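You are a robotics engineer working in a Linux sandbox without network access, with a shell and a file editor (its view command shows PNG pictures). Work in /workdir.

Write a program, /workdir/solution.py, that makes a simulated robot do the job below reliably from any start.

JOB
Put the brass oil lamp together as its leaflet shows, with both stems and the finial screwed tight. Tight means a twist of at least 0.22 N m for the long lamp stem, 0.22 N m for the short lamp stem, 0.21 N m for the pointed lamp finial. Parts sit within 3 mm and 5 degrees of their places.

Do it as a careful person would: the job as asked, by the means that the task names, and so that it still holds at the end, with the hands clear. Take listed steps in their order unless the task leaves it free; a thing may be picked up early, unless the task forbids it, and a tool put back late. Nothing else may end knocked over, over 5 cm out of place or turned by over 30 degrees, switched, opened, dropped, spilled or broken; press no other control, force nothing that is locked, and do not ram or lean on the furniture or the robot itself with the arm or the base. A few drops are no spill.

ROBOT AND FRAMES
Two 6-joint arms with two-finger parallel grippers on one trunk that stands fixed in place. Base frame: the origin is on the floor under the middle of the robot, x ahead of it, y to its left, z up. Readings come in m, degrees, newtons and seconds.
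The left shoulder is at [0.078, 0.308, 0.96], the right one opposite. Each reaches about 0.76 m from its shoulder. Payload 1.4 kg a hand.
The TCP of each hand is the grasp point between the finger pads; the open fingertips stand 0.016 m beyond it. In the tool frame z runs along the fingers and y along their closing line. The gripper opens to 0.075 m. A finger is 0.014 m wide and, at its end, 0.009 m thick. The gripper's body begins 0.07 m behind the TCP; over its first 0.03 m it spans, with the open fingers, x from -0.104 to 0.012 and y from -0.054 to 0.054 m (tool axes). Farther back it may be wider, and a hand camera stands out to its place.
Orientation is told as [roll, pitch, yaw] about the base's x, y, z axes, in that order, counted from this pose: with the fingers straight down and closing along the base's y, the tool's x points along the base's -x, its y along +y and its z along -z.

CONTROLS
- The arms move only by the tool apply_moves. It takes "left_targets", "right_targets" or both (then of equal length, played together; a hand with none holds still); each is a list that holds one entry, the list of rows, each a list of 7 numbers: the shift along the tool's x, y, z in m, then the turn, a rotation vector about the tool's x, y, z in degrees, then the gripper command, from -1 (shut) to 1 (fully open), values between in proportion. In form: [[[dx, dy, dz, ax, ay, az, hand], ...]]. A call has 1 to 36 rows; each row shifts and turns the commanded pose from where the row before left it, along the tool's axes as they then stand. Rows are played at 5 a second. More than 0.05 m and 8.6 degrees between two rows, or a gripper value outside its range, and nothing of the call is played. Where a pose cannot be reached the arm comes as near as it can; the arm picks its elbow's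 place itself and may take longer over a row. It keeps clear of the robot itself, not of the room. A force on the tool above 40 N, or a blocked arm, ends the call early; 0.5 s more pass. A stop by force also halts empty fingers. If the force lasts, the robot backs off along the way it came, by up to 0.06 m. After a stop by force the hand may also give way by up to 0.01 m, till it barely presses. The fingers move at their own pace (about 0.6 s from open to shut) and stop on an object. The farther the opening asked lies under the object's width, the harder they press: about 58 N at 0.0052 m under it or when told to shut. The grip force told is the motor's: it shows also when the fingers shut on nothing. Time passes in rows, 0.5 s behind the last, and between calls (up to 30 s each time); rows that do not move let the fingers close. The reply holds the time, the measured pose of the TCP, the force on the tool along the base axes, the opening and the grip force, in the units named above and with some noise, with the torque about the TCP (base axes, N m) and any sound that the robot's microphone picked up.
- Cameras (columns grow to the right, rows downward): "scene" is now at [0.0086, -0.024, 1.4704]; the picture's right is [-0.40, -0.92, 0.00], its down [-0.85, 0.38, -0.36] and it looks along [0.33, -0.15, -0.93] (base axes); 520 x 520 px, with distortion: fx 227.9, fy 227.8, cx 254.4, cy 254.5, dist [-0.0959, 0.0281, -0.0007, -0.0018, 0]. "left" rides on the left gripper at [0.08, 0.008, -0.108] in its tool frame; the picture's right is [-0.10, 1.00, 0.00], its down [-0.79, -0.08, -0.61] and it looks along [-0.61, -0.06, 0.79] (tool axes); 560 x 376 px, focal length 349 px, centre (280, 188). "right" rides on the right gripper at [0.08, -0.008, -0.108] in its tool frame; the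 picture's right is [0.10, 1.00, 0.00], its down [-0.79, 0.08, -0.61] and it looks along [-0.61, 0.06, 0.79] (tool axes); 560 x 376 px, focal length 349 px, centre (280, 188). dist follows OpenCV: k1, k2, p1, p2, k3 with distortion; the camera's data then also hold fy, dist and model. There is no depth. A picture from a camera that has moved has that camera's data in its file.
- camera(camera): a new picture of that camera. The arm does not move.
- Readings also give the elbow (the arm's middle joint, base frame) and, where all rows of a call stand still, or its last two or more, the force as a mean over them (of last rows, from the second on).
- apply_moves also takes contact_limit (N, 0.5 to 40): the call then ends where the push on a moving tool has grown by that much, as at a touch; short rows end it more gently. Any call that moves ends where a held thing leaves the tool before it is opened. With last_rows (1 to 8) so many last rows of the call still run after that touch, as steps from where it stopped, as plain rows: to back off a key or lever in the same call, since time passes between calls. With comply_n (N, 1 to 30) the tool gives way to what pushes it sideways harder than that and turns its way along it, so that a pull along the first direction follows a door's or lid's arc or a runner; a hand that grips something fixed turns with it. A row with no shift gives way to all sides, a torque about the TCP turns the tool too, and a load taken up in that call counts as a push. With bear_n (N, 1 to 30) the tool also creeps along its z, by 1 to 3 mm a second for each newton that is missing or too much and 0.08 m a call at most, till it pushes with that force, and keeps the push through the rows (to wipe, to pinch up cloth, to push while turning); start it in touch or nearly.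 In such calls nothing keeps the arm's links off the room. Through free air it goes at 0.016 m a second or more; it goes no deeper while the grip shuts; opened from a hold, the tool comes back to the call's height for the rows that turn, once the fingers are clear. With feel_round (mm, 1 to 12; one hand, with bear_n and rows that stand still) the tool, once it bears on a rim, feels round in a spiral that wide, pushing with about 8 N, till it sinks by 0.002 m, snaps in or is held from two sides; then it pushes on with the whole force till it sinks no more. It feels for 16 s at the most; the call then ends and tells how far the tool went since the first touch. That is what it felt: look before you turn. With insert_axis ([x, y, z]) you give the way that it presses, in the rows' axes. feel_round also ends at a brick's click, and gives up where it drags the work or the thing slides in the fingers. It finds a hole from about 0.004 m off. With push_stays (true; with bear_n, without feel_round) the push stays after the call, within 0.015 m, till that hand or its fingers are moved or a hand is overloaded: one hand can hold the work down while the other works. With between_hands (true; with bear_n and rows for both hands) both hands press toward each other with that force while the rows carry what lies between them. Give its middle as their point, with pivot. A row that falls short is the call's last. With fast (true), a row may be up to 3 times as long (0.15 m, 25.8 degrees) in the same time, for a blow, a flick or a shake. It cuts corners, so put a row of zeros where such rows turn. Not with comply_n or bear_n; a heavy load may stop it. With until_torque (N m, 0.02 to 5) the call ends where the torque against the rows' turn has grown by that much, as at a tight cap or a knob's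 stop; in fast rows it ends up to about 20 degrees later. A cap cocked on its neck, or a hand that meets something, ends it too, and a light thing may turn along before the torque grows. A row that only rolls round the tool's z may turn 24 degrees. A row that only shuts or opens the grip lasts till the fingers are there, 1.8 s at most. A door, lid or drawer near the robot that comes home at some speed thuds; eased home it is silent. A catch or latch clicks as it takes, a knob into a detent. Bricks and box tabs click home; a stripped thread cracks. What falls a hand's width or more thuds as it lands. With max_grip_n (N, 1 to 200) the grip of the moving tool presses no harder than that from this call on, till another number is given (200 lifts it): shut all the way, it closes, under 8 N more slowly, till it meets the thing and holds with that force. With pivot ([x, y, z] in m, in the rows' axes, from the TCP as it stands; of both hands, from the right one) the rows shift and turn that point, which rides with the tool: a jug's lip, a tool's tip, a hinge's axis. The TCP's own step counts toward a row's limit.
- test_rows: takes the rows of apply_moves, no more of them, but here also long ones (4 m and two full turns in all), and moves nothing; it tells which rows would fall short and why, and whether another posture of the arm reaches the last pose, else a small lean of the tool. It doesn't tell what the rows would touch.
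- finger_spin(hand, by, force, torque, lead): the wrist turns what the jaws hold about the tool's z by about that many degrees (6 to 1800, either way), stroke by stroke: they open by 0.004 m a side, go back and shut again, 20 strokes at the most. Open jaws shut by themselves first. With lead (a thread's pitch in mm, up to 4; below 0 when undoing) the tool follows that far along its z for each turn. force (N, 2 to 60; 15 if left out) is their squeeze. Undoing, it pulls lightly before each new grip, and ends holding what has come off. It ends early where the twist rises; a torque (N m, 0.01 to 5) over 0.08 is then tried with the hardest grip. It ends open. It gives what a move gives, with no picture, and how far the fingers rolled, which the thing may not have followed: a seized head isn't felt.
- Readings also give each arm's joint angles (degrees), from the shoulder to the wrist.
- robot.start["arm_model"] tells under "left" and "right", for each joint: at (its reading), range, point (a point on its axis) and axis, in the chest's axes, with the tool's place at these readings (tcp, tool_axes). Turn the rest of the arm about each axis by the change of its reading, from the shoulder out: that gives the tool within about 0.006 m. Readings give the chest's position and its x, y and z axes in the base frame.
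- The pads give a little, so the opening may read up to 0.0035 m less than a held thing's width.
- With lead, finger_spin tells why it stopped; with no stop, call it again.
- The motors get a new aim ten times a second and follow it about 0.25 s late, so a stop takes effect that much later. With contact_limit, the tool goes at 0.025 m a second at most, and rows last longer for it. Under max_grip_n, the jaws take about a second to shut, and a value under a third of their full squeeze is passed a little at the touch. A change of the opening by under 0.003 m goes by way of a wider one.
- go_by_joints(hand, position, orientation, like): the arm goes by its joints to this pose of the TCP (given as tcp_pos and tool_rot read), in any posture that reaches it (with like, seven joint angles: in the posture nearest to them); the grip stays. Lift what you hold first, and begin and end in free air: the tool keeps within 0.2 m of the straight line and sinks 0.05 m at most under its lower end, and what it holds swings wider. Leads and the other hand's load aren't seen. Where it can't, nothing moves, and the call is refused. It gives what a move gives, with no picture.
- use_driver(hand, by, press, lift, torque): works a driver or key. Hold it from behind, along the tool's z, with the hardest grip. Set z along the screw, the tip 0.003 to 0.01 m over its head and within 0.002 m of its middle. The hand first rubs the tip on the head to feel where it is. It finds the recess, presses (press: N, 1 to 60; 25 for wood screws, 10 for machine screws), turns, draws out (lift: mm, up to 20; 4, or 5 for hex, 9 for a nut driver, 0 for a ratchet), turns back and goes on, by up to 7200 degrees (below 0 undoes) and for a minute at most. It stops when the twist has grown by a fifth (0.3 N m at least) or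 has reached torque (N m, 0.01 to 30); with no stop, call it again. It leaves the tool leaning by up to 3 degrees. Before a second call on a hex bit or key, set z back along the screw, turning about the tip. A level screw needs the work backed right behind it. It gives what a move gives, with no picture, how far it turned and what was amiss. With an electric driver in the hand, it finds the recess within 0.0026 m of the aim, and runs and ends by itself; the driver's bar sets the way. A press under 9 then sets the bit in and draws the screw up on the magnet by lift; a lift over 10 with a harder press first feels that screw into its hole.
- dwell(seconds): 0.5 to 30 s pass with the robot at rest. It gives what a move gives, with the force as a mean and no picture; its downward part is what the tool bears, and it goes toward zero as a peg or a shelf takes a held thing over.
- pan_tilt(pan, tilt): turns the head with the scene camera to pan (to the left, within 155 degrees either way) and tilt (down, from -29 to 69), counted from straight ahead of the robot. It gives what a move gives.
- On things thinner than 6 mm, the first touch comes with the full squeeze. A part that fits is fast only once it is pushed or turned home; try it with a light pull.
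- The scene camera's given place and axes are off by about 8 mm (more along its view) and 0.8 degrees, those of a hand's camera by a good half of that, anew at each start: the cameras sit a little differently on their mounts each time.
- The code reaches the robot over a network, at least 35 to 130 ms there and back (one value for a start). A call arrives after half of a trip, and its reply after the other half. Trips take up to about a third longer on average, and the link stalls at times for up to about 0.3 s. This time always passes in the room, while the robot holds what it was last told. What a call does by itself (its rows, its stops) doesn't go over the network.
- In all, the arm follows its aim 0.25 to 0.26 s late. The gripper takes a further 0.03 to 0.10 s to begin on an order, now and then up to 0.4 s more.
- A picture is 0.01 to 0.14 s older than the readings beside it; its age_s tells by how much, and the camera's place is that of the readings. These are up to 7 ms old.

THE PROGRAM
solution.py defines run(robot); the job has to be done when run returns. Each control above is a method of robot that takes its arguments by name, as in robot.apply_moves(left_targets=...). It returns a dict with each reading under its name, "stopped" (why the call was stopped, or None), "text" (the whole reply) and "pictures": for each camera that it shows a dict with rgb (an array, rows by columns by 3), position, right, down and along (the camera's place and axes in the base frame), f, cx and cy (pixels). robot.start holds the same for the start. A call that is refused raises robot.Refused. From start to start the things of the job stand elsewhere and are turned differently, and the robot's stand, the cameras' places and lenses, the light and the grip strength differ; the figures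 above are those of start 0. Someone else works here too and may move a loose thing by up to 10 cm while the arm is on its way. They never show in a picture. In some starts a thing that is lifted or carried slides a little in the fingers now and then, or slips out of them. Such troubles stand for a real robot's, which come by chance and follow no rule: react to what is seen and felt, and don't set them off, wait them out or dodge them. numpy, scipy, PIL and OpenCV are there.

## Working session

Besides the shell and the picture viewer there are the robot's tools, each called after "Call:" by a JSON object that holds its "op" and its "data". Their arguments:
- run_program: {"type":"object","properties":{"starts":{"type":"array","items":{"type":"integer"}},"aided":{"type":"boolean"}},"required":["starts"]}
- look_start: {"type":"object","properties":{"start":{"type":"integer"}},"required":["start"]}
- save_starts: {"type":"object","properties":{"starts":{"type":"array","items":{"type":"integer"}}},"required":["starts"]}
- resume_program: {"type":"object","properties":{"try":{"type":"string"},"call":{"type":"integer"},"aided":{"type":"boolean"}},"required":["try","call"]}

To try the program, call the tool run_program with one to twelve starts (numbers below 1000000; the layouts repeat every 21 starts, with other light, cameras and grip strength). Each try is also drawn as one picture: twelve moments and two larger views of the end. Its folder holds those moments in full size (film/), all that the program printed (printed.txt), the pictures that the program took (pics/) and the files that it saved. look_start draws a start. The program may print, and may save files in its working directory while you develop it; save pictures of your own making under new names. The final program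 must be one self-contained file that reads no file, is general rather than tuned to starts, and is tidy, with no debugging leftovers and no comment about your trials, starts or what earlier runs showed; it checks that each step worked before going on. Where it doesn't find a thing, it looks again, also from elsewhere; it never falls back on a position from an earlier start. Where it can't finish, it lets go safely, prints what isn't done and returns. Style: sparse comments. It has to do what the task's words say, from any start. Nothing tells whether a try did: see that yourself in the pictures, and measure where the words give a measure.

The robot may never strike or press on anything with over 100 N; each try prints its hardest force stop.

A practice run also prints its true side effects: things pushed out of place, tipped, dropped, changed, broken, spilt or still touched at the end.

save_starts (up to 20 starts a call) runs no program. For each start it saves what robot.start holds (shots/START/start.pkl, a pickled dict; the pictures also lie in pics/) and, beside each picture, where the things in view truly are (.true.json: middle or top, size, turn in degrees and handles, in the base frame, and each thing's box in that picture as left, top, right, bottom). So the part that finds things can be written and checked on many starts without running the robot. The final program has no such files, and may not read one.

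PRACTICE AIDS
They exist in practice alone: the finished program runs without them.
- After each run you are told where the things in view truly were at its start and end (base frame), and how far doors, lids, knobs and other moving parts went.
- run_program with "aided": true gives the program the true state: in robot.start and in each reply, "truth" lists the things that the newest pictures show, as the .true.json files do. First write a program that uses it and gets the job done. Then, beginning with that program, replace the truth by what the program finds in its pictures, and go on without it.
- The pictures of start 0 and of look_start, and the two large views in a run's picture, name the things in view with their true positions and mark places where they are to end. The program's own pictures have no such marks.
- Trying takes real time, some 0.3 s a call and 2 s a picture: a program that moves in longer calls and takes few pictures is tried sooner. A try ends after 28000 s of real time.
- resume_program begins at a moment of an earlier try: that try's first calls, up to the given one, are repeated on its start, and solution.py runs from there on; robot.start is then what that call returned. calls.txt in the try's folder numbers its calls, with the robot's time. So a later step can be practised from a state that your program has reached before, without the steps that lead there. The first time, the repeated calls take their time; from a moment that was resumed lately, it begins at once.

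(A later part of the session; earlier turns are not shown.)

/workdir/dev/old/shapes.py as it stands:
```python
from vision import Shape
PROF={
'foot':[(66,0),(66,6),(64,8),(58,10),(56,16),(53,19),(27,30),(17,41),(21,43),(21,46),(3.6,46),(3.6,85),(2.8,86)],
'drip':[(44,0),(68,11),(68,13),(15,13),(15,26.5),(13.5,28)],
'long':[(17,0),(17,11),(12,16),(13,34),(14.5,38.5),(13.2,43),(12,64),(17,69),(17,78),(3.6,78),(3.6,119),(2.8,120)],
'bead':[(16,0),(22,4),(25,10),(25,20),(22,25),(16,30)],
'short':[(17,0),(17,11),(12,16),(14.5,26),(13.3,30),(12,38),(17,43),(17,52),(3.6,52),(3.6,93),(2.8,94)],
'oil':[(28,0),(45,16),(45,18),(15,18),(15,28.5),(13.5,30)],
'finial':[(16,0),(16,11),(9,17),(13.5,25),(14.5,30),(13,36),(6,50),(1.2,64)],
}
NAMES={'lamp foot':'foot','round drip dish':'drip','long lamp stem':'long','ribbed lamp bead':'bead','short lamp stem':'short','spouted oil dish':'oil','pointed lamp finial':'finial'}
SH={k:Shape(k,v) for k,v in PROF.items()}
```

```bash
cd /workdir/dev; wc -l *.py; cat b.sh; cat ed.py; cat vision.py
```

```text
     7 build.py
     8 c1.py
    17 cam.py
    19 cmd.py
    56 devlog.py
    10 devrun.py
    16 e1.py
     8 ed.py
    34 f1.py
    14 f2.py
    10 f3.py
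   353 finder.py
   165 hands.py
   527 job.py
    38 kin.py
     9 m0.py
    23 m1.py
    20 m2.py
    10 m3.py
    16 mont.py
    81 motion.py
     5 pm.py
    24 rect.py
    20 shapes.py
    16 sheet.py
    44 t1.py
    17 t10.py
    17 t11.py
    29 t2.py
    65 t3.py
    35 t4.py
    24 t5.py
    25 t6.py
    69 t7.py
    15 t8.py
    22 t9.py
   186 track.py
    37 u1.py
    18 u2.py
   289 vision.py
    12 w1.py
   102 x1.py
    37 x_collect.py
    10 x_grip.py
  2559 total
#!/bin/bash
cd /workdir/dev; python3 build.py vision.py shapes.py motion.py track.py finder.py hands.py job.py devlog.py devrun.py "$@"; cd ..; python3 -c "import ast;ast.parse(open('solution.py').read())"; python3 -m pyflakes solution.py 2>/dev/null | head
def edit(name, *pairs):
    s=open(name).read()
    for a,b in pairs:
        if isinstance(a,tuple):
            i=s.index(a[0]); j=s.index(a[1],i) if a[1] else len(s); s=s[:i]+b+s[j:]
        else:
            assert a in s, (name,a); s=s.replace(a,b)
    open(name,'w').write(s)
import cv2
import numpy as np
from scipy import ndimage
from scipy.sparse.csgraph import dijkstra
from scipy.spatial.transform import Rotation

UP = np.array([0.0, 0.0, 1.0])
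BRASS_DENSITY = 8500


def unit(v):
    v = np.asarray(v, float)
    return v / np.maximum(np.linalg.norm(v, axis=-1, keepdims=True), 1e-12)


def turn(rotvec):
    return Rotation.from_rotvec(rotvec).as_matrix()


def frame(axis, side):
    """Axes with z along axis and x toward side."""
    x = side - axis * (side @ axis)
    if np.linalg.norm(x) < 1e-6:
        x = np.cross(axis, [0.6, 0.8, 0.1])
    x = unit(x)
    return np.column_stack([x, np.cross(axis, x), axis])


def rotvec(R):
    return Rotation.from_matrix(R).as_rotvec()


def angle(a, b):
    return np.degrees(np.arccos(np.clip(unit(a) @ unit(b), -1, 1)))


def heading(v):
    return np.degrees(np.arctan2(v[1], v[0]))


def toward(degrees):
    a = np.radians(degrees)
    return np.stack([np.cos(a), np.sin(a), 0 * a], axis=-1)


class Shape:
    """A turned part, given by its outline (radius, height) in mm from the bottom up."""

    MARGIN = 90

    def __init__(self, name, outline, seat, grip, width, tight=0.0, spouts=0, ledge=(), droop=0, lean=60):
        self.name, self.tight, self.spouts, self.lean = name, tight, spouts / 1000, lean
        self.seat, self.grip, self.width = seat / 1000, grip / 1000, width / 1000
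        self.ledge = [size / 1000 for size in ledge]
        pts = np.array(outline, float) / 1000
        self.rh = np.vstack([[0, pts[0, 1]], pts, [0, pts[-1, 1]]])
        self.radius = max(pts[:, 0].max(), self.spouts)
        self.height = pts[-1, 1]
        self.middle = self.seat / 2
        (r0, h0), (r1, h1) = self.rh[:-1].T, self.rh[1:].T
        self.mass = BRASS_DENSITY * np.pi / 3 * np.sum((r0 * r0 + r0 * r1 + r1 * r1) * (h1 - h0))
        self.rests = [UP] + ([] if ledge else list(unit(toward(np.arange(0, 360, 15)) - np.radians(droop) * UP)))
        solid = self.rh * 1000
        if spouts:
            solid[solid[:, 0] == solid[:, 0].max(), 0] = spouts
        free = np.ones((int(self.height * 1000) + 2 * self.MARGIN, int(self.radius * 1000) + self.MARGIN), np.uint8)
        cv2.fillPoly(free, [np.round(solid + [0, self.MARGIN]).astype(np.int32)], 0)
        self.gaps = cv2.distanceTransform(free, cv2.DIST_L2, 5) / 1000

    def rise(self, axis):
        """How high the middle of the underside is when the part rests with its axis this way."""
        return -np.min(self.rh[:, 1] * axis[2] - self.rh[:, 0] * np.hypot(*axis[:2]))

    def contour(self, eye, step):
        """Points and tangents where the view from eye = (distance, height) grazes the part."""
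        a, b = self.rh[:-1], self.rh[1:]
        d = b - a
        across = d[:, 1] * eye[0]
        across = np.where(np.abs(across) < 1e-12, 1e-12, across)
        c = (d[:, 1] * a[:, 0] + d[:, 0] * (eye[1] - a[:, 1])) / across
        phi = np.arccos(np.clip(c, -1, 1))
        out = []
        for k in range(len(d)):
            length = np.hypot(*d[k])
            if abs(c[k]) < 1 and length > 0.8 * step:
                n = max(1, int(length / step))
                s = (np.arange(n) + 0.5) / n
                out.append(np.c_[a[k] + s[:, None] * d[k], np.full(n, phi[k]), np.tile([*d[k] / length, 0], (n, 1))])
            if k and d[k - 1, 0] * d[k, 1] - d[k - 1, 1] * d[k, 0] > 0:
                n = int(a[k, 0] * abs(phi[k] - phi[k - 1]) / step + 0.5)
                if n:
                    s = (np.arange(n) + 0.5) / n
                    out.append(np.c_[np.tile(a[k], (n, 1)), phi[k - 1] + s * (phi[k] - phi[k - 1]),
                                     np.tile([0, 0, 1], (n, 1))])
        if not out:
            return np.zeros((0, 3)), np.zeros((0, 3))
        out = np.vstack(out)
        out = np.vstack([out, out * [1, 1, -1, 1, 1, 1]])
        r, h, phi, dr, dh, arc = out.T
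        cs, sn = np.cos(phi), np.sin(phi)
        return np.c_[r * cs, r * sn, h], np.c_[dr * cs - arc * sn, dr * sn + arc * cs, dh]


class Body:
    """A shape at a place: base is the middle of its underside."""

    def __init__(self, shape, base, axis=UP):
        self.shape, self.base, self.axis = shape, np.array(base, float), unit(axis)

    @property
    def upright(self):
        return self.axis[2] > 0.9

    def at(self, height):
        return self.base + self.axis * height

    def skin(self):
        """Points all over the part's surface."""
        rh = self.shape.rh
        way = np.r_[0, np.cumsum(np.linalg.norm(np.diff(rh, axis=0), axis=1))]
        s = np.arange(0, way[-1], 0.012)
        rings = np.r_[np.c_[np.interp(s, way, rh[:, 0]), np.interp(s, way, rh[:, 1])],
                      [[self.shape.radius, rh[rh[:, 0].argmax(), 1]], rh[1], rh[-1]]]
        local = np.vstack([r * toward(np.linspace(0, 360, int(r * 450) + 1, endpoint=False)) + h * UP for r, h in rings])
        return self.base + local @ frame(self.axis, toward(0)).T

    def gap(self, points):
        """Distances of points from the part, capped at the shape's margin."""
        d = points - self.base
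        h = d @ self.axis
        r = np.sqrt(np.maximum(np.sum(d * d, axis=-1) - h * h, 0))
        rows, columns = self.shape.gaps.shape
        return self.shape.gaps[np.clip((h * 1000 + Shape.MARGIN + 0.5).astype(int), 0, rows - 1),
                               np.minimum((r * 1000 + 0.5).astype(int), columns - 1)]


class View:
    """A picture with its camera's pose and a map of how brassy each pixel is."""

    RING = np.c_[np.cos(np.arange(40) * np.pi / 20), np.sin(np.arange(40) * np.pi / 20)]

    def __init__(self, pic):
        self.rgb = pic['rgb'].astype(np.float32)
        self.h, self.w = self.rgb.shape[:2]
        self.eye = np.array(pic['position'], float)
        self.R = Rotation.from_matrix(np.array([pic['right'], pic['down'], pic['along']]).T).as_matrix()
        self.f = float(pic['f'])
        self.K = np.array([[self.f, 0, pic['cx'] - 0.5], [0, pic.get('fy', self.f), pic['cy'] - 0.5], [0, 0, 1]])
        self.dist = np.array(pic['dist'], float) if 'dist' in pic else None
        red, green, blue = cv2.split(cv2.GaussianBlur(self.rgb, (0, 0), 0.6))
        ratio = np.log((np.minimum(red, green) + 4) / (blue + 4))
        self.brass = np.clip((ratio - np.percentile(ratio, 35) - 0.15) / 0.5, 0, 1).astype(np.float32)
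        self.tone = np.sqrt(cv2.GaussianBlur(self.rgb, (0, 0), 0.5) + 20)
        self.hidden = np.zeros((self.h, self.w), np.uint8)
        self.jaws = None

    def project(self, points):
        c = (np.atleast_2d(points) - self.eye) @ self.R
        xy = c[:, :2] / np.maximum(c[:, 2:], 0.01)
        if self.dist is not None:
            k1, k2, p1, p2, k3 = self.dist
            x, y = xy.T
            r2 = x * x + y * y
            g = 1 + r2 * (k1 + r2 * (k2 + r2 * k3))
            xy = np.c_[x * g + 2 * p1 * x * y + p2 * (r2 + 2 * x * x), y * g + p1 * (r2 + 2 * y * y) + 2 * p2 * x * y]
        return xy * np.diag(self.K)[:2] + self.K[:2, 2]

    def rays(self, pixels):
        xy = cv2.undistortPoints(np.array(pixels, float).reshape(-1, 1, 2), self.K, self.dist).reshape(-1, 2)
        return unit(np.c_[xy, np.ones(len(xy))] @ self.R.T)

    def on_level(self, pixels, z):
        rays = self.rays(pixels)
        return self.eye + rays * (z - self.eye[2]) / np.minimum(rays[:, 2:], -1e-3)

    def inside(self, pixels, margin=0):
        u, v = pixels[..., 0], pixels[..., 1]
        return (u >= margin) & (v >= margin) & (u <= self.w - 1 - margin) & (v <= self.h - 1 - margin)

    def sample(self, image, pixels):
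        pixels = pixels.astype(np.float32)
        return cv2.remap(image, pixels[..., 0], pixels[..., 1], cv2.INTER_LINEAR, borderMode=cv2.BORDER_REPLICATE)

    def mask(self, bodies):
        image = np.zeros((self.h, self.w), np.uint8)
        for body in bodies:
            rh = body.shape.rh[1:-1]
            ring = self.RING @ frame(body.axis, self.eye - body.base)[:, :2].T
            pts = (body.base + rh[:, None, 1:] * body.axis + rh[:, None, :1] * ring).reshape(-1, 3)
            ahead = (pts - self.eye) @ self.R[:, 2] > 0.02
            px = np.round(np.clip(self.project(pts), -3000, 3000) * 16).astype(np.int32)
            for k in range(len(rh) - 1):
                pair = slice(k * len(ring), (k + 2) * len(ring))
                if ahead[pair].any():
                    cv2.fillConvexPoly(image, cv2.convexHull(px[pair][ahead[pair]]), 1, cv2.LINE_8, 4)
        return image

    def best_cover(self, evidence, bodies, reach):
        """The most evidence that the bodies cover when shifted in the picture, their area, and that shift."""
        mask = self.mask(bodies)
        x, y, w, h = cv2.boundingRect(mask)
        if not w:
            return 0, 0, np.zeros(2)
        padded = cv2.copyMakeBorder(evidence, *[int(reach[1])] * 2, *[int(reach[0])] * 2, cv2.BORDER_CONSTANT)
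        template = cv2.GaussianBlur(mask.astype(np.float32), (0, 0), 0.9)[y:y + h, x:x + w]
        template = np.clip((template - 0.6) / 0.35, 0, 1)
        gains = cv2.matchTemplate(padded[y:y + h + 2 * reach[1], x:x + w + 2 * reach[0]], template, cv2.TM_CCORR)
        _, gain, _, spot = cv2.minMaxLoc(gains + np.sum(template * (1 - template)))
        return gain, template.sum(), spot - reach

    def spout_turn(self, body, axes):
        """Five times the angle at which the dish's first spout points."""
        a = np.arange(120) * np.pi / 60
        ring = np.c_[np.cos(a), np.sin(a)] @ axes[:, :2].T * (body.shape.spouts - 0.005)
        px = self.project(body.at(0.0165) + ring)
        brass = self.sample(self.brass, px[None])[0] * self.inside(px)
        return np.angle(np.sum((brass - np.convolve(np.tile(brass, 3), np.ones(24) / 24, 'same')[120:240])
                               * np.exp(5j * a)))

    def outline(self, body, cover, step=2.5):
        """Points of the body's silhouette that border on no modelled brass, with pixels and outward normals."""
        axes = frame(body.axis, self.eye - body.base)
        eye = (self.eye - body.base) @ axes
        depth = np.linalg.norm(self.eye - body.at(body.shape.middle))
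        pts, tangents = body.shape.contour((eye[0], eye[2]), step * depth / self.f)
        if body.shape.spouts and len(pts):
            spout = np.cos(5 * np.arctan2(pts[:, 1], pts[:, 0]) - self.spout_turn(body, axes)) > 0.1
            keep = ~spout | (np.hypot(pts[:, 0], pts[:, 1]) < 0.033)
            pts, tangents = pts[keep], tangents[keep]
        if not len(pts):
            return pts, np.zeros((0, 2)), np.zeros((0, 2))
        pts, tangents = body.base + pts @ axes.T, tangents @ axes.T
        px = self.project(pts)
        along = unit(self.project(pts + 1e-4 * tangents) - px)
        normals = np.c_[along[:, 1], -along[:, 0]]
        probes = np.round(px[:, None] + np.array([-2.0, 2.0])[None, :, None] * normals[:, None]).astype(int)
        ok = self.inside(px, 4) & ((pts - self.eye) @ self.R[:, 2] > 0.03)
        probes[~ok] = 0
        filled = cover[probes[..., 1], probes[..., 0]]
        normals[filled[:, 1] > 0] *= -1
        ok &= filled[:, 0] != filled[:, 1]
        hidden = self.hidden[probes[..., 1], probes[..., 0]]
        ok &= (hidden < 2).all(axis=1)
        if self.jaws is not None:
            middle, across, half = self.jaws
            ok &= (hidden < 1).all(axis=1) | (np.abs((pts - middle) @ across) < half - 0.002)
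        return pts[ok], px[ok], normals[ok]

    def edges(self, px, normals, reach, dark=False):
        """Offsets along the normals to the nearest border of brass or of a dark thing, and whether there is one."""
        s = np.arange(-reach - 2.5, reach + 2.6, 0.5)
        line = px[:, None] + s[None, :, None] * normals[:, None]
        side = np.c_[normals[:, 1], -normals[:, 0]][:, None] * 0.8
        tone = sum(self.sample(self.tone, line + k * side) for k in (-1, 0, 1)) / 3
        change = tone[:, 5:-3] - tone[:, 3:-5]
        if dark:
            slope = change.sum(axis=2)
            score = (slope * (slope > 0.6))[:, 1:-1]
        else:
            slope = np.linalg.norm(change, axis=2)
            brass = self.sample(self.brass, line)
            drop = brass[:, :-10] - brass[:, 10:]
            score = np.sqrt(slope[:, 1:-1]) * drop * (drop > 0.25) * (1 - brass[:, 10:])
        s = s[5:-5]
        score *= (slope[:, 1:-1] >= slope[:, :-2]) & (slope[:, 1:-1] >= slope[:, 2:]) & self.inside(line[:, 5:-5], 2)
        score /= 1 + (s / reach) ** 2
        best = score.argmax(axis=1)
        rows = np.arange(len(px))
        left, mid, right = (slope[rows, best + k] for k in range(3))
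        shift = 0.25 * (left - right) / np.minimum(left - 2 * mid + right, -1e-6)
        return s[best] + np.clip(shift, -0.25, 0.25) + (0 if dark else 0.3), score[rows, best] > 0.1

    def slopes(self, pts, px, normals):
        """How far each point moves along its normal, in pixels, for a twist about the origin."""
        ray = self.rays(px)
        m = unit(np.cross(ray, self.rays(px + np.c_[normals[:, 1], -normals[:, 0]])))
        m /= (np.sum(m * self.rays(px + normals), axis=1) * np.linalg.norm(pts - self.eye, axis=1))[:, None]
        return np.c_[m, np.cross(pts, m)]

    def best_shift(self, px, normals, reach):
        """The shift in the picture that lays an outline best round brass."""
        step = max(1.5, reach / 14)
        grid = np.arange(-reach, reach + 0.1, step / 1.5)
        shifts = np.stack(np.meshgrid(grid, grid), axis=-1).reshape(-1, 1, 2)
        some = slice(None, None, len(px) // 200 + 1)
        brass = cv2.GaussianBlur(self.brass, (0, 0), step / 2)
        within, beyond = (self.sample(brass, px[some] + k * step * normals[some] + shifts) for k in (-1, 1))
        score = np.mean(within * (1 - beyond), axis=1) - 0.05 * np.sum(shifts[:, 0] ** 2, axis=1) / reach ** 2
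        return shifts[score.argmax(), 0]
```

```bash
cd /workdir/dev; cat shapes.py motion.py track.py
```

```text
from vision import *

FOOT = Shape('lamp foot', [(65.7, 0), (65.7, 6.9), (63.3, 9.5), (57, 10), (56.5, 15), (53.8, 17.4), (39.2, 23.3),
                           (26.6, 29.5), (20.9, 35.9), (17, 41), (21.5, 41.4), (21.5, 45.5), (3.9, 45.5), (3.9, 84),
                           (2.4, 86)], seat=46, grip=46, width=43)
DRIP = Shape('drip dish', [(45.8, 0), (56.8, 3.8), (68, 9.7), (68, 11.9), (66, 11.9), (46, 3), (15.3, 3), (15.3, 26.8),
                           (13.7, 28)], seat=28, grip=23, width=30, ledge=(55, 7))
LONG = Shape('long stem', [(17.2, 0), (17.2, 12.5), (11.8, 16.3), (13.5, 34), (15.2, 38.7), (13.4, 43.3), (12, 64.2),
                           (17, 70.3), (17, 77.8), (3.9, 77.8), (3.9, 118.3), (2.6, 120)],
             seat=78, grip=73, width=34, tight=0.22, lean=35)
BEAD = Shape('bead', [(17, 0), (23.5, 5.4), (25.3, 9), (25.3, 19.8), (22.5, 23.6), (15.4, 30)],
             seat=30, grip=21, width=50)
SHORT = Shape('short stem', [(17.3, 0), (17.3, 12.4), (11.8, 16.3), (13.5, 21.7), (15.3, 25.8), (13.5, 30),
                             (12.1, 38.2), (16.9, 44), (16.9, 51.7), (3.9, 51.7), (3.9, 92.1), (2.4, 94)],
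              seat=52, grip=47, width=34, tight=0.22, lean=45)
OIL = Shape('oil dish', [(31.4, 0), (38.3, 6.7), (45.3, 14.2), (45.3, 17.1), (42.5, 17.1), (29, 3), (15.2, 3),
                         (15.2, 28.6), (14.4, 30)], seat=30, grip=26, width=30, spouts=55.5, ledge=(33, 7))
FINIAL = Shape('finial', [(16.2, 0), (16.2, 11.9), (8.1, 18.5), (12.9, 26), (14.7, 30.6), (13.6, 34.8), (5.3, 50.7),
                          (1, 64)], seat=64, grip=20, width=31, tight=0.21, droop=4.5)
LEAFLET_ORDER = [FOOT, DRIP, LONG, BEAD, SHORT, OIL, FINIAL]
from shapes import *

TOOL_DOWN = np.diag([-1.0, 1.0, -1.0])
TOOL_AHEAD = np.array([[0.0, 0, 1], [0, 1, 0], [-1, 0, 0]])
WRIST = np.array([-0.044, 0.0, -0.1663])
UPPER_ARM, FOREARM, WRIST_LINK, SHOULDER_OUT, FOREARM_BEND = 0.264, 0.2522, 0.074, 0.02, 76.24
FULL_OPENING = 0.075


def attitude(yaw, lean, roll=0.0):
    """Tool axes with the fingers leaning from straight down toward the heading yaw."""
    angles = np.stack(np.broadcast_arrays(-np.asarray(roll), -np.asarray(lean), yaw), axis=-1)
    R = Rotation.from_euler('zyz', angles.reshape(-1, 3), degrees=True).as_matrix()
    return R.reshape(*angles.shape, 3) @ TOOL_DOWN


def between(start, end, step=0.025, turn_step=7.5):
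    """Poses on the straight way from one pose to another, the first left out."""
    (p0, R0), (p1, R1) = start, end
    w = rotvec(R1 @ R0.T)
    n = int(max(np.linalg.norm(p1 - p0) / step, np.degrees(np.linalg.norm(w)) / turn_step)) + 1
    s = np.arange(1, n + 1)[:, None] / n
    return p0 + s * (p1 - p0), turn(s * w) @ R0


def dot(a, b):
    return np.sum(a * b, axis=-1)


class Chain:
    """An arm's geometry. Its joints are yaw, lift, bend, flex, swing and roll, in radians."""

    MASSES = np.triu(np.ones((6, 5)), -1) * [1.2, 1.0, 0.45, 0.4, 0.7]

    def __init__(self, model, chest):
        self.base = np.array([*model['point'][0][:2], 0.0]) + chest
        side = np.sign(model['axis'][0][2])
        limits = np.array(model['range'], float)[[0, 1, 3, 4, 5, 6]].T
        limits = (limits - [0, 0, 90 - FOREARM_BEND, FOREARM_BEND - 90, 90, 0]) * [side, 1, 1, 1, -side, side]
        self.low, self.high = np.radians(np.sort(limits, axis=0))

    def inverse(self, p, R):
        """Joints for a pose, and by how much the arm is short of it."""
        wrist = p + R @ WRIST - self.base
        yaw = np.arctan2(wrist[..., 1], wrist[..., 0])
        out = toward(np.degrees(yaw))
        side = np.cross(UP, out)
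        along = R[..., 2]
        pitch = np.arctan2(-along[..., 2], dot(along, out))
        swing = np.arcsin(np.clip(dot(along, side), -1, 1))
        roll = np.arctan2(dot(R[..., 0], side), dot(R[..., 1], side))
        far = dot(wrist, out) - SHOULDER_OUT - WRIST_LINK * np.cos(pitch)
        high = wrist[..., 2] + WRIST_LINK * np.sin(pitch)
        span = np.hypot(far, high)
        bend = np.arccos(np.clip((span ** 2 - UPPER_ARM ** 2 - FOREARM ** 2) / (2 * UPPER_ARM * FOREARM), -1, 1))
        lift = np.arctan2(far, high) - np.arctan2(FOREARM * np.sin(bend), UPPER_ARM + FOREARM * np.cos(bend))
        joints = np.stack([yaw, lift, bend, pitch + np.pi / 2 - lift - bend, swing, roll], axis=-1)
        return joints, span - UPPER_ARM - FOREARM

    def forward(self, joints):
        """The tool's pose, and each joint's place and axis."""
        yaw, lift, bend, flex, swing, roll = np.moveaxis(joints, -1, 0)[..., None]
        out = toward(np.degrees(yaw[..., 0]))
        side = np.cross(UP, out)
        upper, fore, link = (np.sin(a) * out + np.cos(a) * UP for a in (lift, lift + bend, lift + bend + flex))
        points = self.base + np.cumsum(np.stack(
            [0 * out, SHOULDER_OUT * out, UPPER_ARM * upper, FOREARM * fore, WRIST_LINK * link, 0 * out], -2), axis=-2)
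        normal = np.cross(link, side)
        z = np.cos(swing) * link + np.sin(swing) * side
        y = np.cos(roll) * np.cross(normal, z) + np.sin(roll) * normal
        R = np.stack([np.cross(y, z), y, z], axis=-1)
        return points[..., 5, :] - R @ WRIST, R, points, np.stack([0 * out + UP, side, side, side, normal, z], -2)

    def loads(self, joints, payload):
        """The torque of gravity about each joint."""
        p, R, points, axes = self.forward(joints)
        centres = np.concatenate([(points[..., 1:5, :] + points[..., 2:, :]) / 2,
                                  (p + R @ [-0.03, 0, -0.09])[..., None, :]], axis=-2)
        levers = (self.MASSES @ centres + payload * p[..., None, :]
                  - (self.MASSES.sum(axis=1)[:, None] + payload) * points)
        return dot(axes, np.cross(levers, -9.81 * UP))
from motion import *

# The edge of one finger as its hand's camera sees it, from the outer base round the tip; y counts from the pad.
FINGER = np.array([(9.6, 27.1, -69.5), (7.7, 6.6, -15.3), (6.7, 2.3, 13.2), (5.3, 0, 13.5), (-7.3, 0, 13),
                   (-44, 0, -40.7)]) / 1000
RAIL = np.array([(10, -80, -63), (10, 80, -63), (10, 80, -100), (10, -80, -100)]) / 1000
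FINGER_BALLS = np.array([(3, 2.5, 11, 3.5), (-4, 2.5, 11, 3.5), (3, 3.5, 3, 4), (-7, 3.5, 3, 4), (2, 4.5, -7, 5),
                         (-12, 4.5, -7, 5), (1, 6, -18, 6), (-18, 6, -18, 6), (0, 9, -31, 9), (-26, 8, -31, 8),
                         (-2, 12, -48, 12), (-40, 11, -48, 11), (-2, 15, -63, 12), (-70, 12, -62, 12)]) / 1000
BODY_BALLS = np.array([(x, y, -80, 18) for x in (-88, -48, -5) for y in (-38, 0, 38)]
                      + [(-44, 0, z, 32) for z in (-115, -150, -185)]
                      + [(x, 0, -108, 10) for x in (10, 32, 54)]) / 1000
CAMERA_BALL = 0.019


class Estimate:
    """All that is uncertain, with its covariance."""

    def __init__(self):
        self.x, self.P = np.zeros(0), np.zeros((0, 0))

    def add(self, sigma):
        slot = np.arange(len(sigma)) + len(self.x)
        self.x, self.P = np.r_[self.x, np.zeros(len(slot))], np.pad(self.P, (0, len(slot)))
        self.reset(slot, sigma)
        return slot

    def reset(self, slot, sigma):
        self.x[slot] = self.P[slot] = self.P[:, slot] = 0
        self.loosen(slot, sigma)

    def loosen(self, slot, sigma):
        self.P[slot, slot] += np.square(sigma)

    def step(self, prior, info, J, r, weight, scale):
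        """Moves x so that the residuals r + J dx shrink, sparing outliers; returns the new information."""
        dx = np.zeros(len(self.x))
        for spread in (4, 2, 1, 1):
            w = weight / (1 + ((r + J @ dx) / (spread * scale)) ** 2)
            H = J.T @ (J * w[:, None]) + info
            dx = np.linalg.solve(H, -J.T @ (w * r) - info @ (self.x - prior))
        self.x = self.x + dx
        return H


def twists(point, axes):
    """Twists about the origin for shifts along the axes and turns about them through the point."""
    return np.block([[axes, np.cross(point, axes.T).T], [np.zeros((3, 3)), axes]])


class Frame:
    """An uncertain pose that rides on a parent."""

    def __init__(self, estimate):
        self.estimate, self.slot = estimate, estimate.add(np.ones(6))
        self.parent, self.origin, self.axes = None, np.zeros(3), np.eye(3)

    def carrier(self):
        if self.parent is None:
            return np.zeros(3), np.eye(3), np.zeros((6, len(self.estimate.x)))
        return self.parent.state()

    def attach(self, parent, p, R, shift, tilt):
        self.parent = parent
        at, axes, _ = self.carrier()
        self.origin, self.axes = (p - at) @ axes, axes.T @ R
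        self.estimate.reset(self.slot, np.r_[np.ones(3) * shift, np.ones(3) * np.radians(tilt)])

    def state(self):
        """Place, axes, and the twist that each number of the estimate gives them."""
        p, R, T = self.carrier()
        x = self.estimate.x[self.slot]
        p, R = p + R @ (self.origin + self.axes @ x[:3]), R @ self.axes
        T[:, self.slot] = twists(p, R)
        return p, R @ turn(x[3:]), T


class Part(Frame):
    """A part of the lamp; its frame lies where the fingers take it."""

    def __init__(self, estimate, shape):
        super().__init__(estimate)
        self.shape, self.axis, self.known, self.mounted = shape, UP, False, False

    def put(self, parent, body, shift, tilt):
        self.attach(parent, body.at(self.shape.grip), np.eye(3), shift, tilt)
        self.axis, self.known = body.axis, True

    def loosen(self, shift, tilt=0.0):
        self.estimate.loosen(self.slot, np.r_[np.ones(3) * shift, np.ones(3) * np.radians(tilt)])

    def body(self):
        p, R, _ = self.state()
        return Body(self.shape, p - self.shape.grip * R @ self.axis, R @ self.axis)

    @property
    def whole(self):
        """The part that stands for all that is fixed together with this one."""
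        return self.parent if self.mounted else self

    @property
    def found(self):
        return self.known and (self.parent.known if isinstance(self.parent, Part) else True)


class Limb:
    """An arm as it truly stands: its readings corrected for joint offsets, sag and the place of its stand."""

    SAG = np.radians([0, 0.03, 0.15, 0.22, 0.28, 0])

    def __init__(self, start, name, estimate):
        self.name, self.estimate = name, estimate
        model = start['arm_model'][name]
        self.chain = Chain(model, np.array(start['chest position']))
        self.offsets = estimate.add(np.radians([1.0, 1.0, 1.3, 2.5, 2.5, 3.5]))
        self.play = estimate.add(np.ones(6))
        self.sag = estimate.add(np.radians([0.001, 0.03, 0.06, 0.12, 0.15, 0.001]))
        self.stand = estimate.add([0.008, 0.006, 0.005, 0.008, 0.016, 0.0002])
        self.payload, self.camera_fitted = 0.0, False
        self.note(start)
        view = View(start['pictures'][name])
        axes = Rotation.from_matrix(np.array(model['tool_axes']).T).as_matrix()
        self.mount = (view.eye - start[name + '_tcp_pos']) @ axes, axes.T @ view.R
        self.camera = Frame(estimate)
        p, R = self.pose()
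        self.camera.attach(self, p + R @ self.mount[0], R @ self.mount[1], 0.005, 0.45)

    def note(self, reply):
        self.reading = {key[len(self.name) + 1:]: np.array(value, float) for key, value in reply.items()
                        if key.startswith(self.name + '_')}
        self.opening = float(self.reading['opening'])
        R = Rotation.from_euler('xyz', self.reading['tool_rot'], degrees=True).as_matrix() @ TOOL_DOWN
        self.joints = self.chain.inverse(self.reading['tcp_pos'], R)[0]

    def note_view(self, view):
        R = view.R @ self.mount[1].T
        self.joints = self.chain.inverse(view.eye - R @ self.mount[0], R)[0]
        self.estimate.reset(self.play, np.radians([0.08, 0.06, 0.08] + [0.2 if self.payload else 0.1] * 3))

    def errors(self, joints):
        x = self.estimate.x
        return x[self.offsets] + x[self.play] + (self.SAG + x[self.sag]) * self.chain.loads(joints, self.payload)

    def truly(self, joints):
        """The true pose of the tool and the joints' places and axes, at these readings."""
        p, R, points, axes = self.chain.forward(joints + self.errors(joints))
        x, base = self.estimate.x[self.stand], self.chain.base
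        tilt = turn(x[3:])
        return (p - base) @ tilt.T + base + x[:3], tilt @ R, (points - base) @ tilt.T + base + x[:3], axes @ tilt.T

    def pose(self):
        return self.truly(self.joints)[:2]

    def solve(self, p, R):
        """The readings at which the tool truly has this pose, and their least distance in degrees from a limit."""
        x, base = self.estimate.x[self.stand], self.chain.base
        tilt = turn(x[3:])
        joints, short = self.chain.inverse((p - base - x[:3]) @ tilt + base, tilt.T @ R)
        joints = joints - self.errors(joints - self.errors(joints))
        slack = np.degrees(np.minimum(joints - self.chain.low, self.chain.high - joints)).min(axis=-1)
        return joints, np.minimum(slack, np.minimum(-1000 * short, np.degrees(joints[..., 2]) - 10))

    def state(self):
        p, R, points, axes = self.truly(self.joints)
        T = np.zeros((6, len(self.estimate.x)))
        T[:, self.offsets] = T[:, self.play] = np.c_[np.cross(points, axes), axes].T
        T[:, self.sag] = T[:, self.offsets] * self.chain.loads(self.joints, self.payload)
        T[:, self.stand] = twists(self.chain.base, np.eye(3))
        return p, R, T

    def balls(self, joints, opening):
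        """Centres and radii of balls that fill the fingers, the gripper and the arm."""
        p, R, points, _ = self.truly(joints)
        finger = FINGER_BALLS + [0, opening / 2, 0, 0]
        eye = self.mount[0] + self.mount[1] @ (self.estimate.x[self.camera.slot[:3]] - [0, 0, 0.004])
        tool = np.vstack([finger, finger * [1, -1, 1, 1], BODY_BALLS, [*eye, CAMERA_BALL]])
        shoulder, elbow, knuckle, wrist = np.moveaxis(points[..., 1:5, :], -2, 0)
        motor = wrist + 0.065 * np.cross(unit(wrist - knuckle), np.cross(UP, unit((wrist - shoulder) * [1, 1, 0])))
        links = np.stack([motor] + [knuckle + s * (elbow - knuckle) for s in np.linspace(0, 1, 6)]
                         + [elbow + s * (shoulder - elbow) for s in (0.25, 0.5)], axis=-2)
        centres = np.concatenate([p[..., None, :] + tool[:, :3] @ np.swapaxes(R, -1, -2), links], axis=-2)
        return centres, np.r_[tool[:, 3], [0.04] * 6, [0.05] * 3]

    def fingers(self):
        p, R = self.pose()
        return [p + ((FINGER + [0, self.opening / 2, 0]) * [1, side, 1]) @ R.T for side in (-1, 1)]
```

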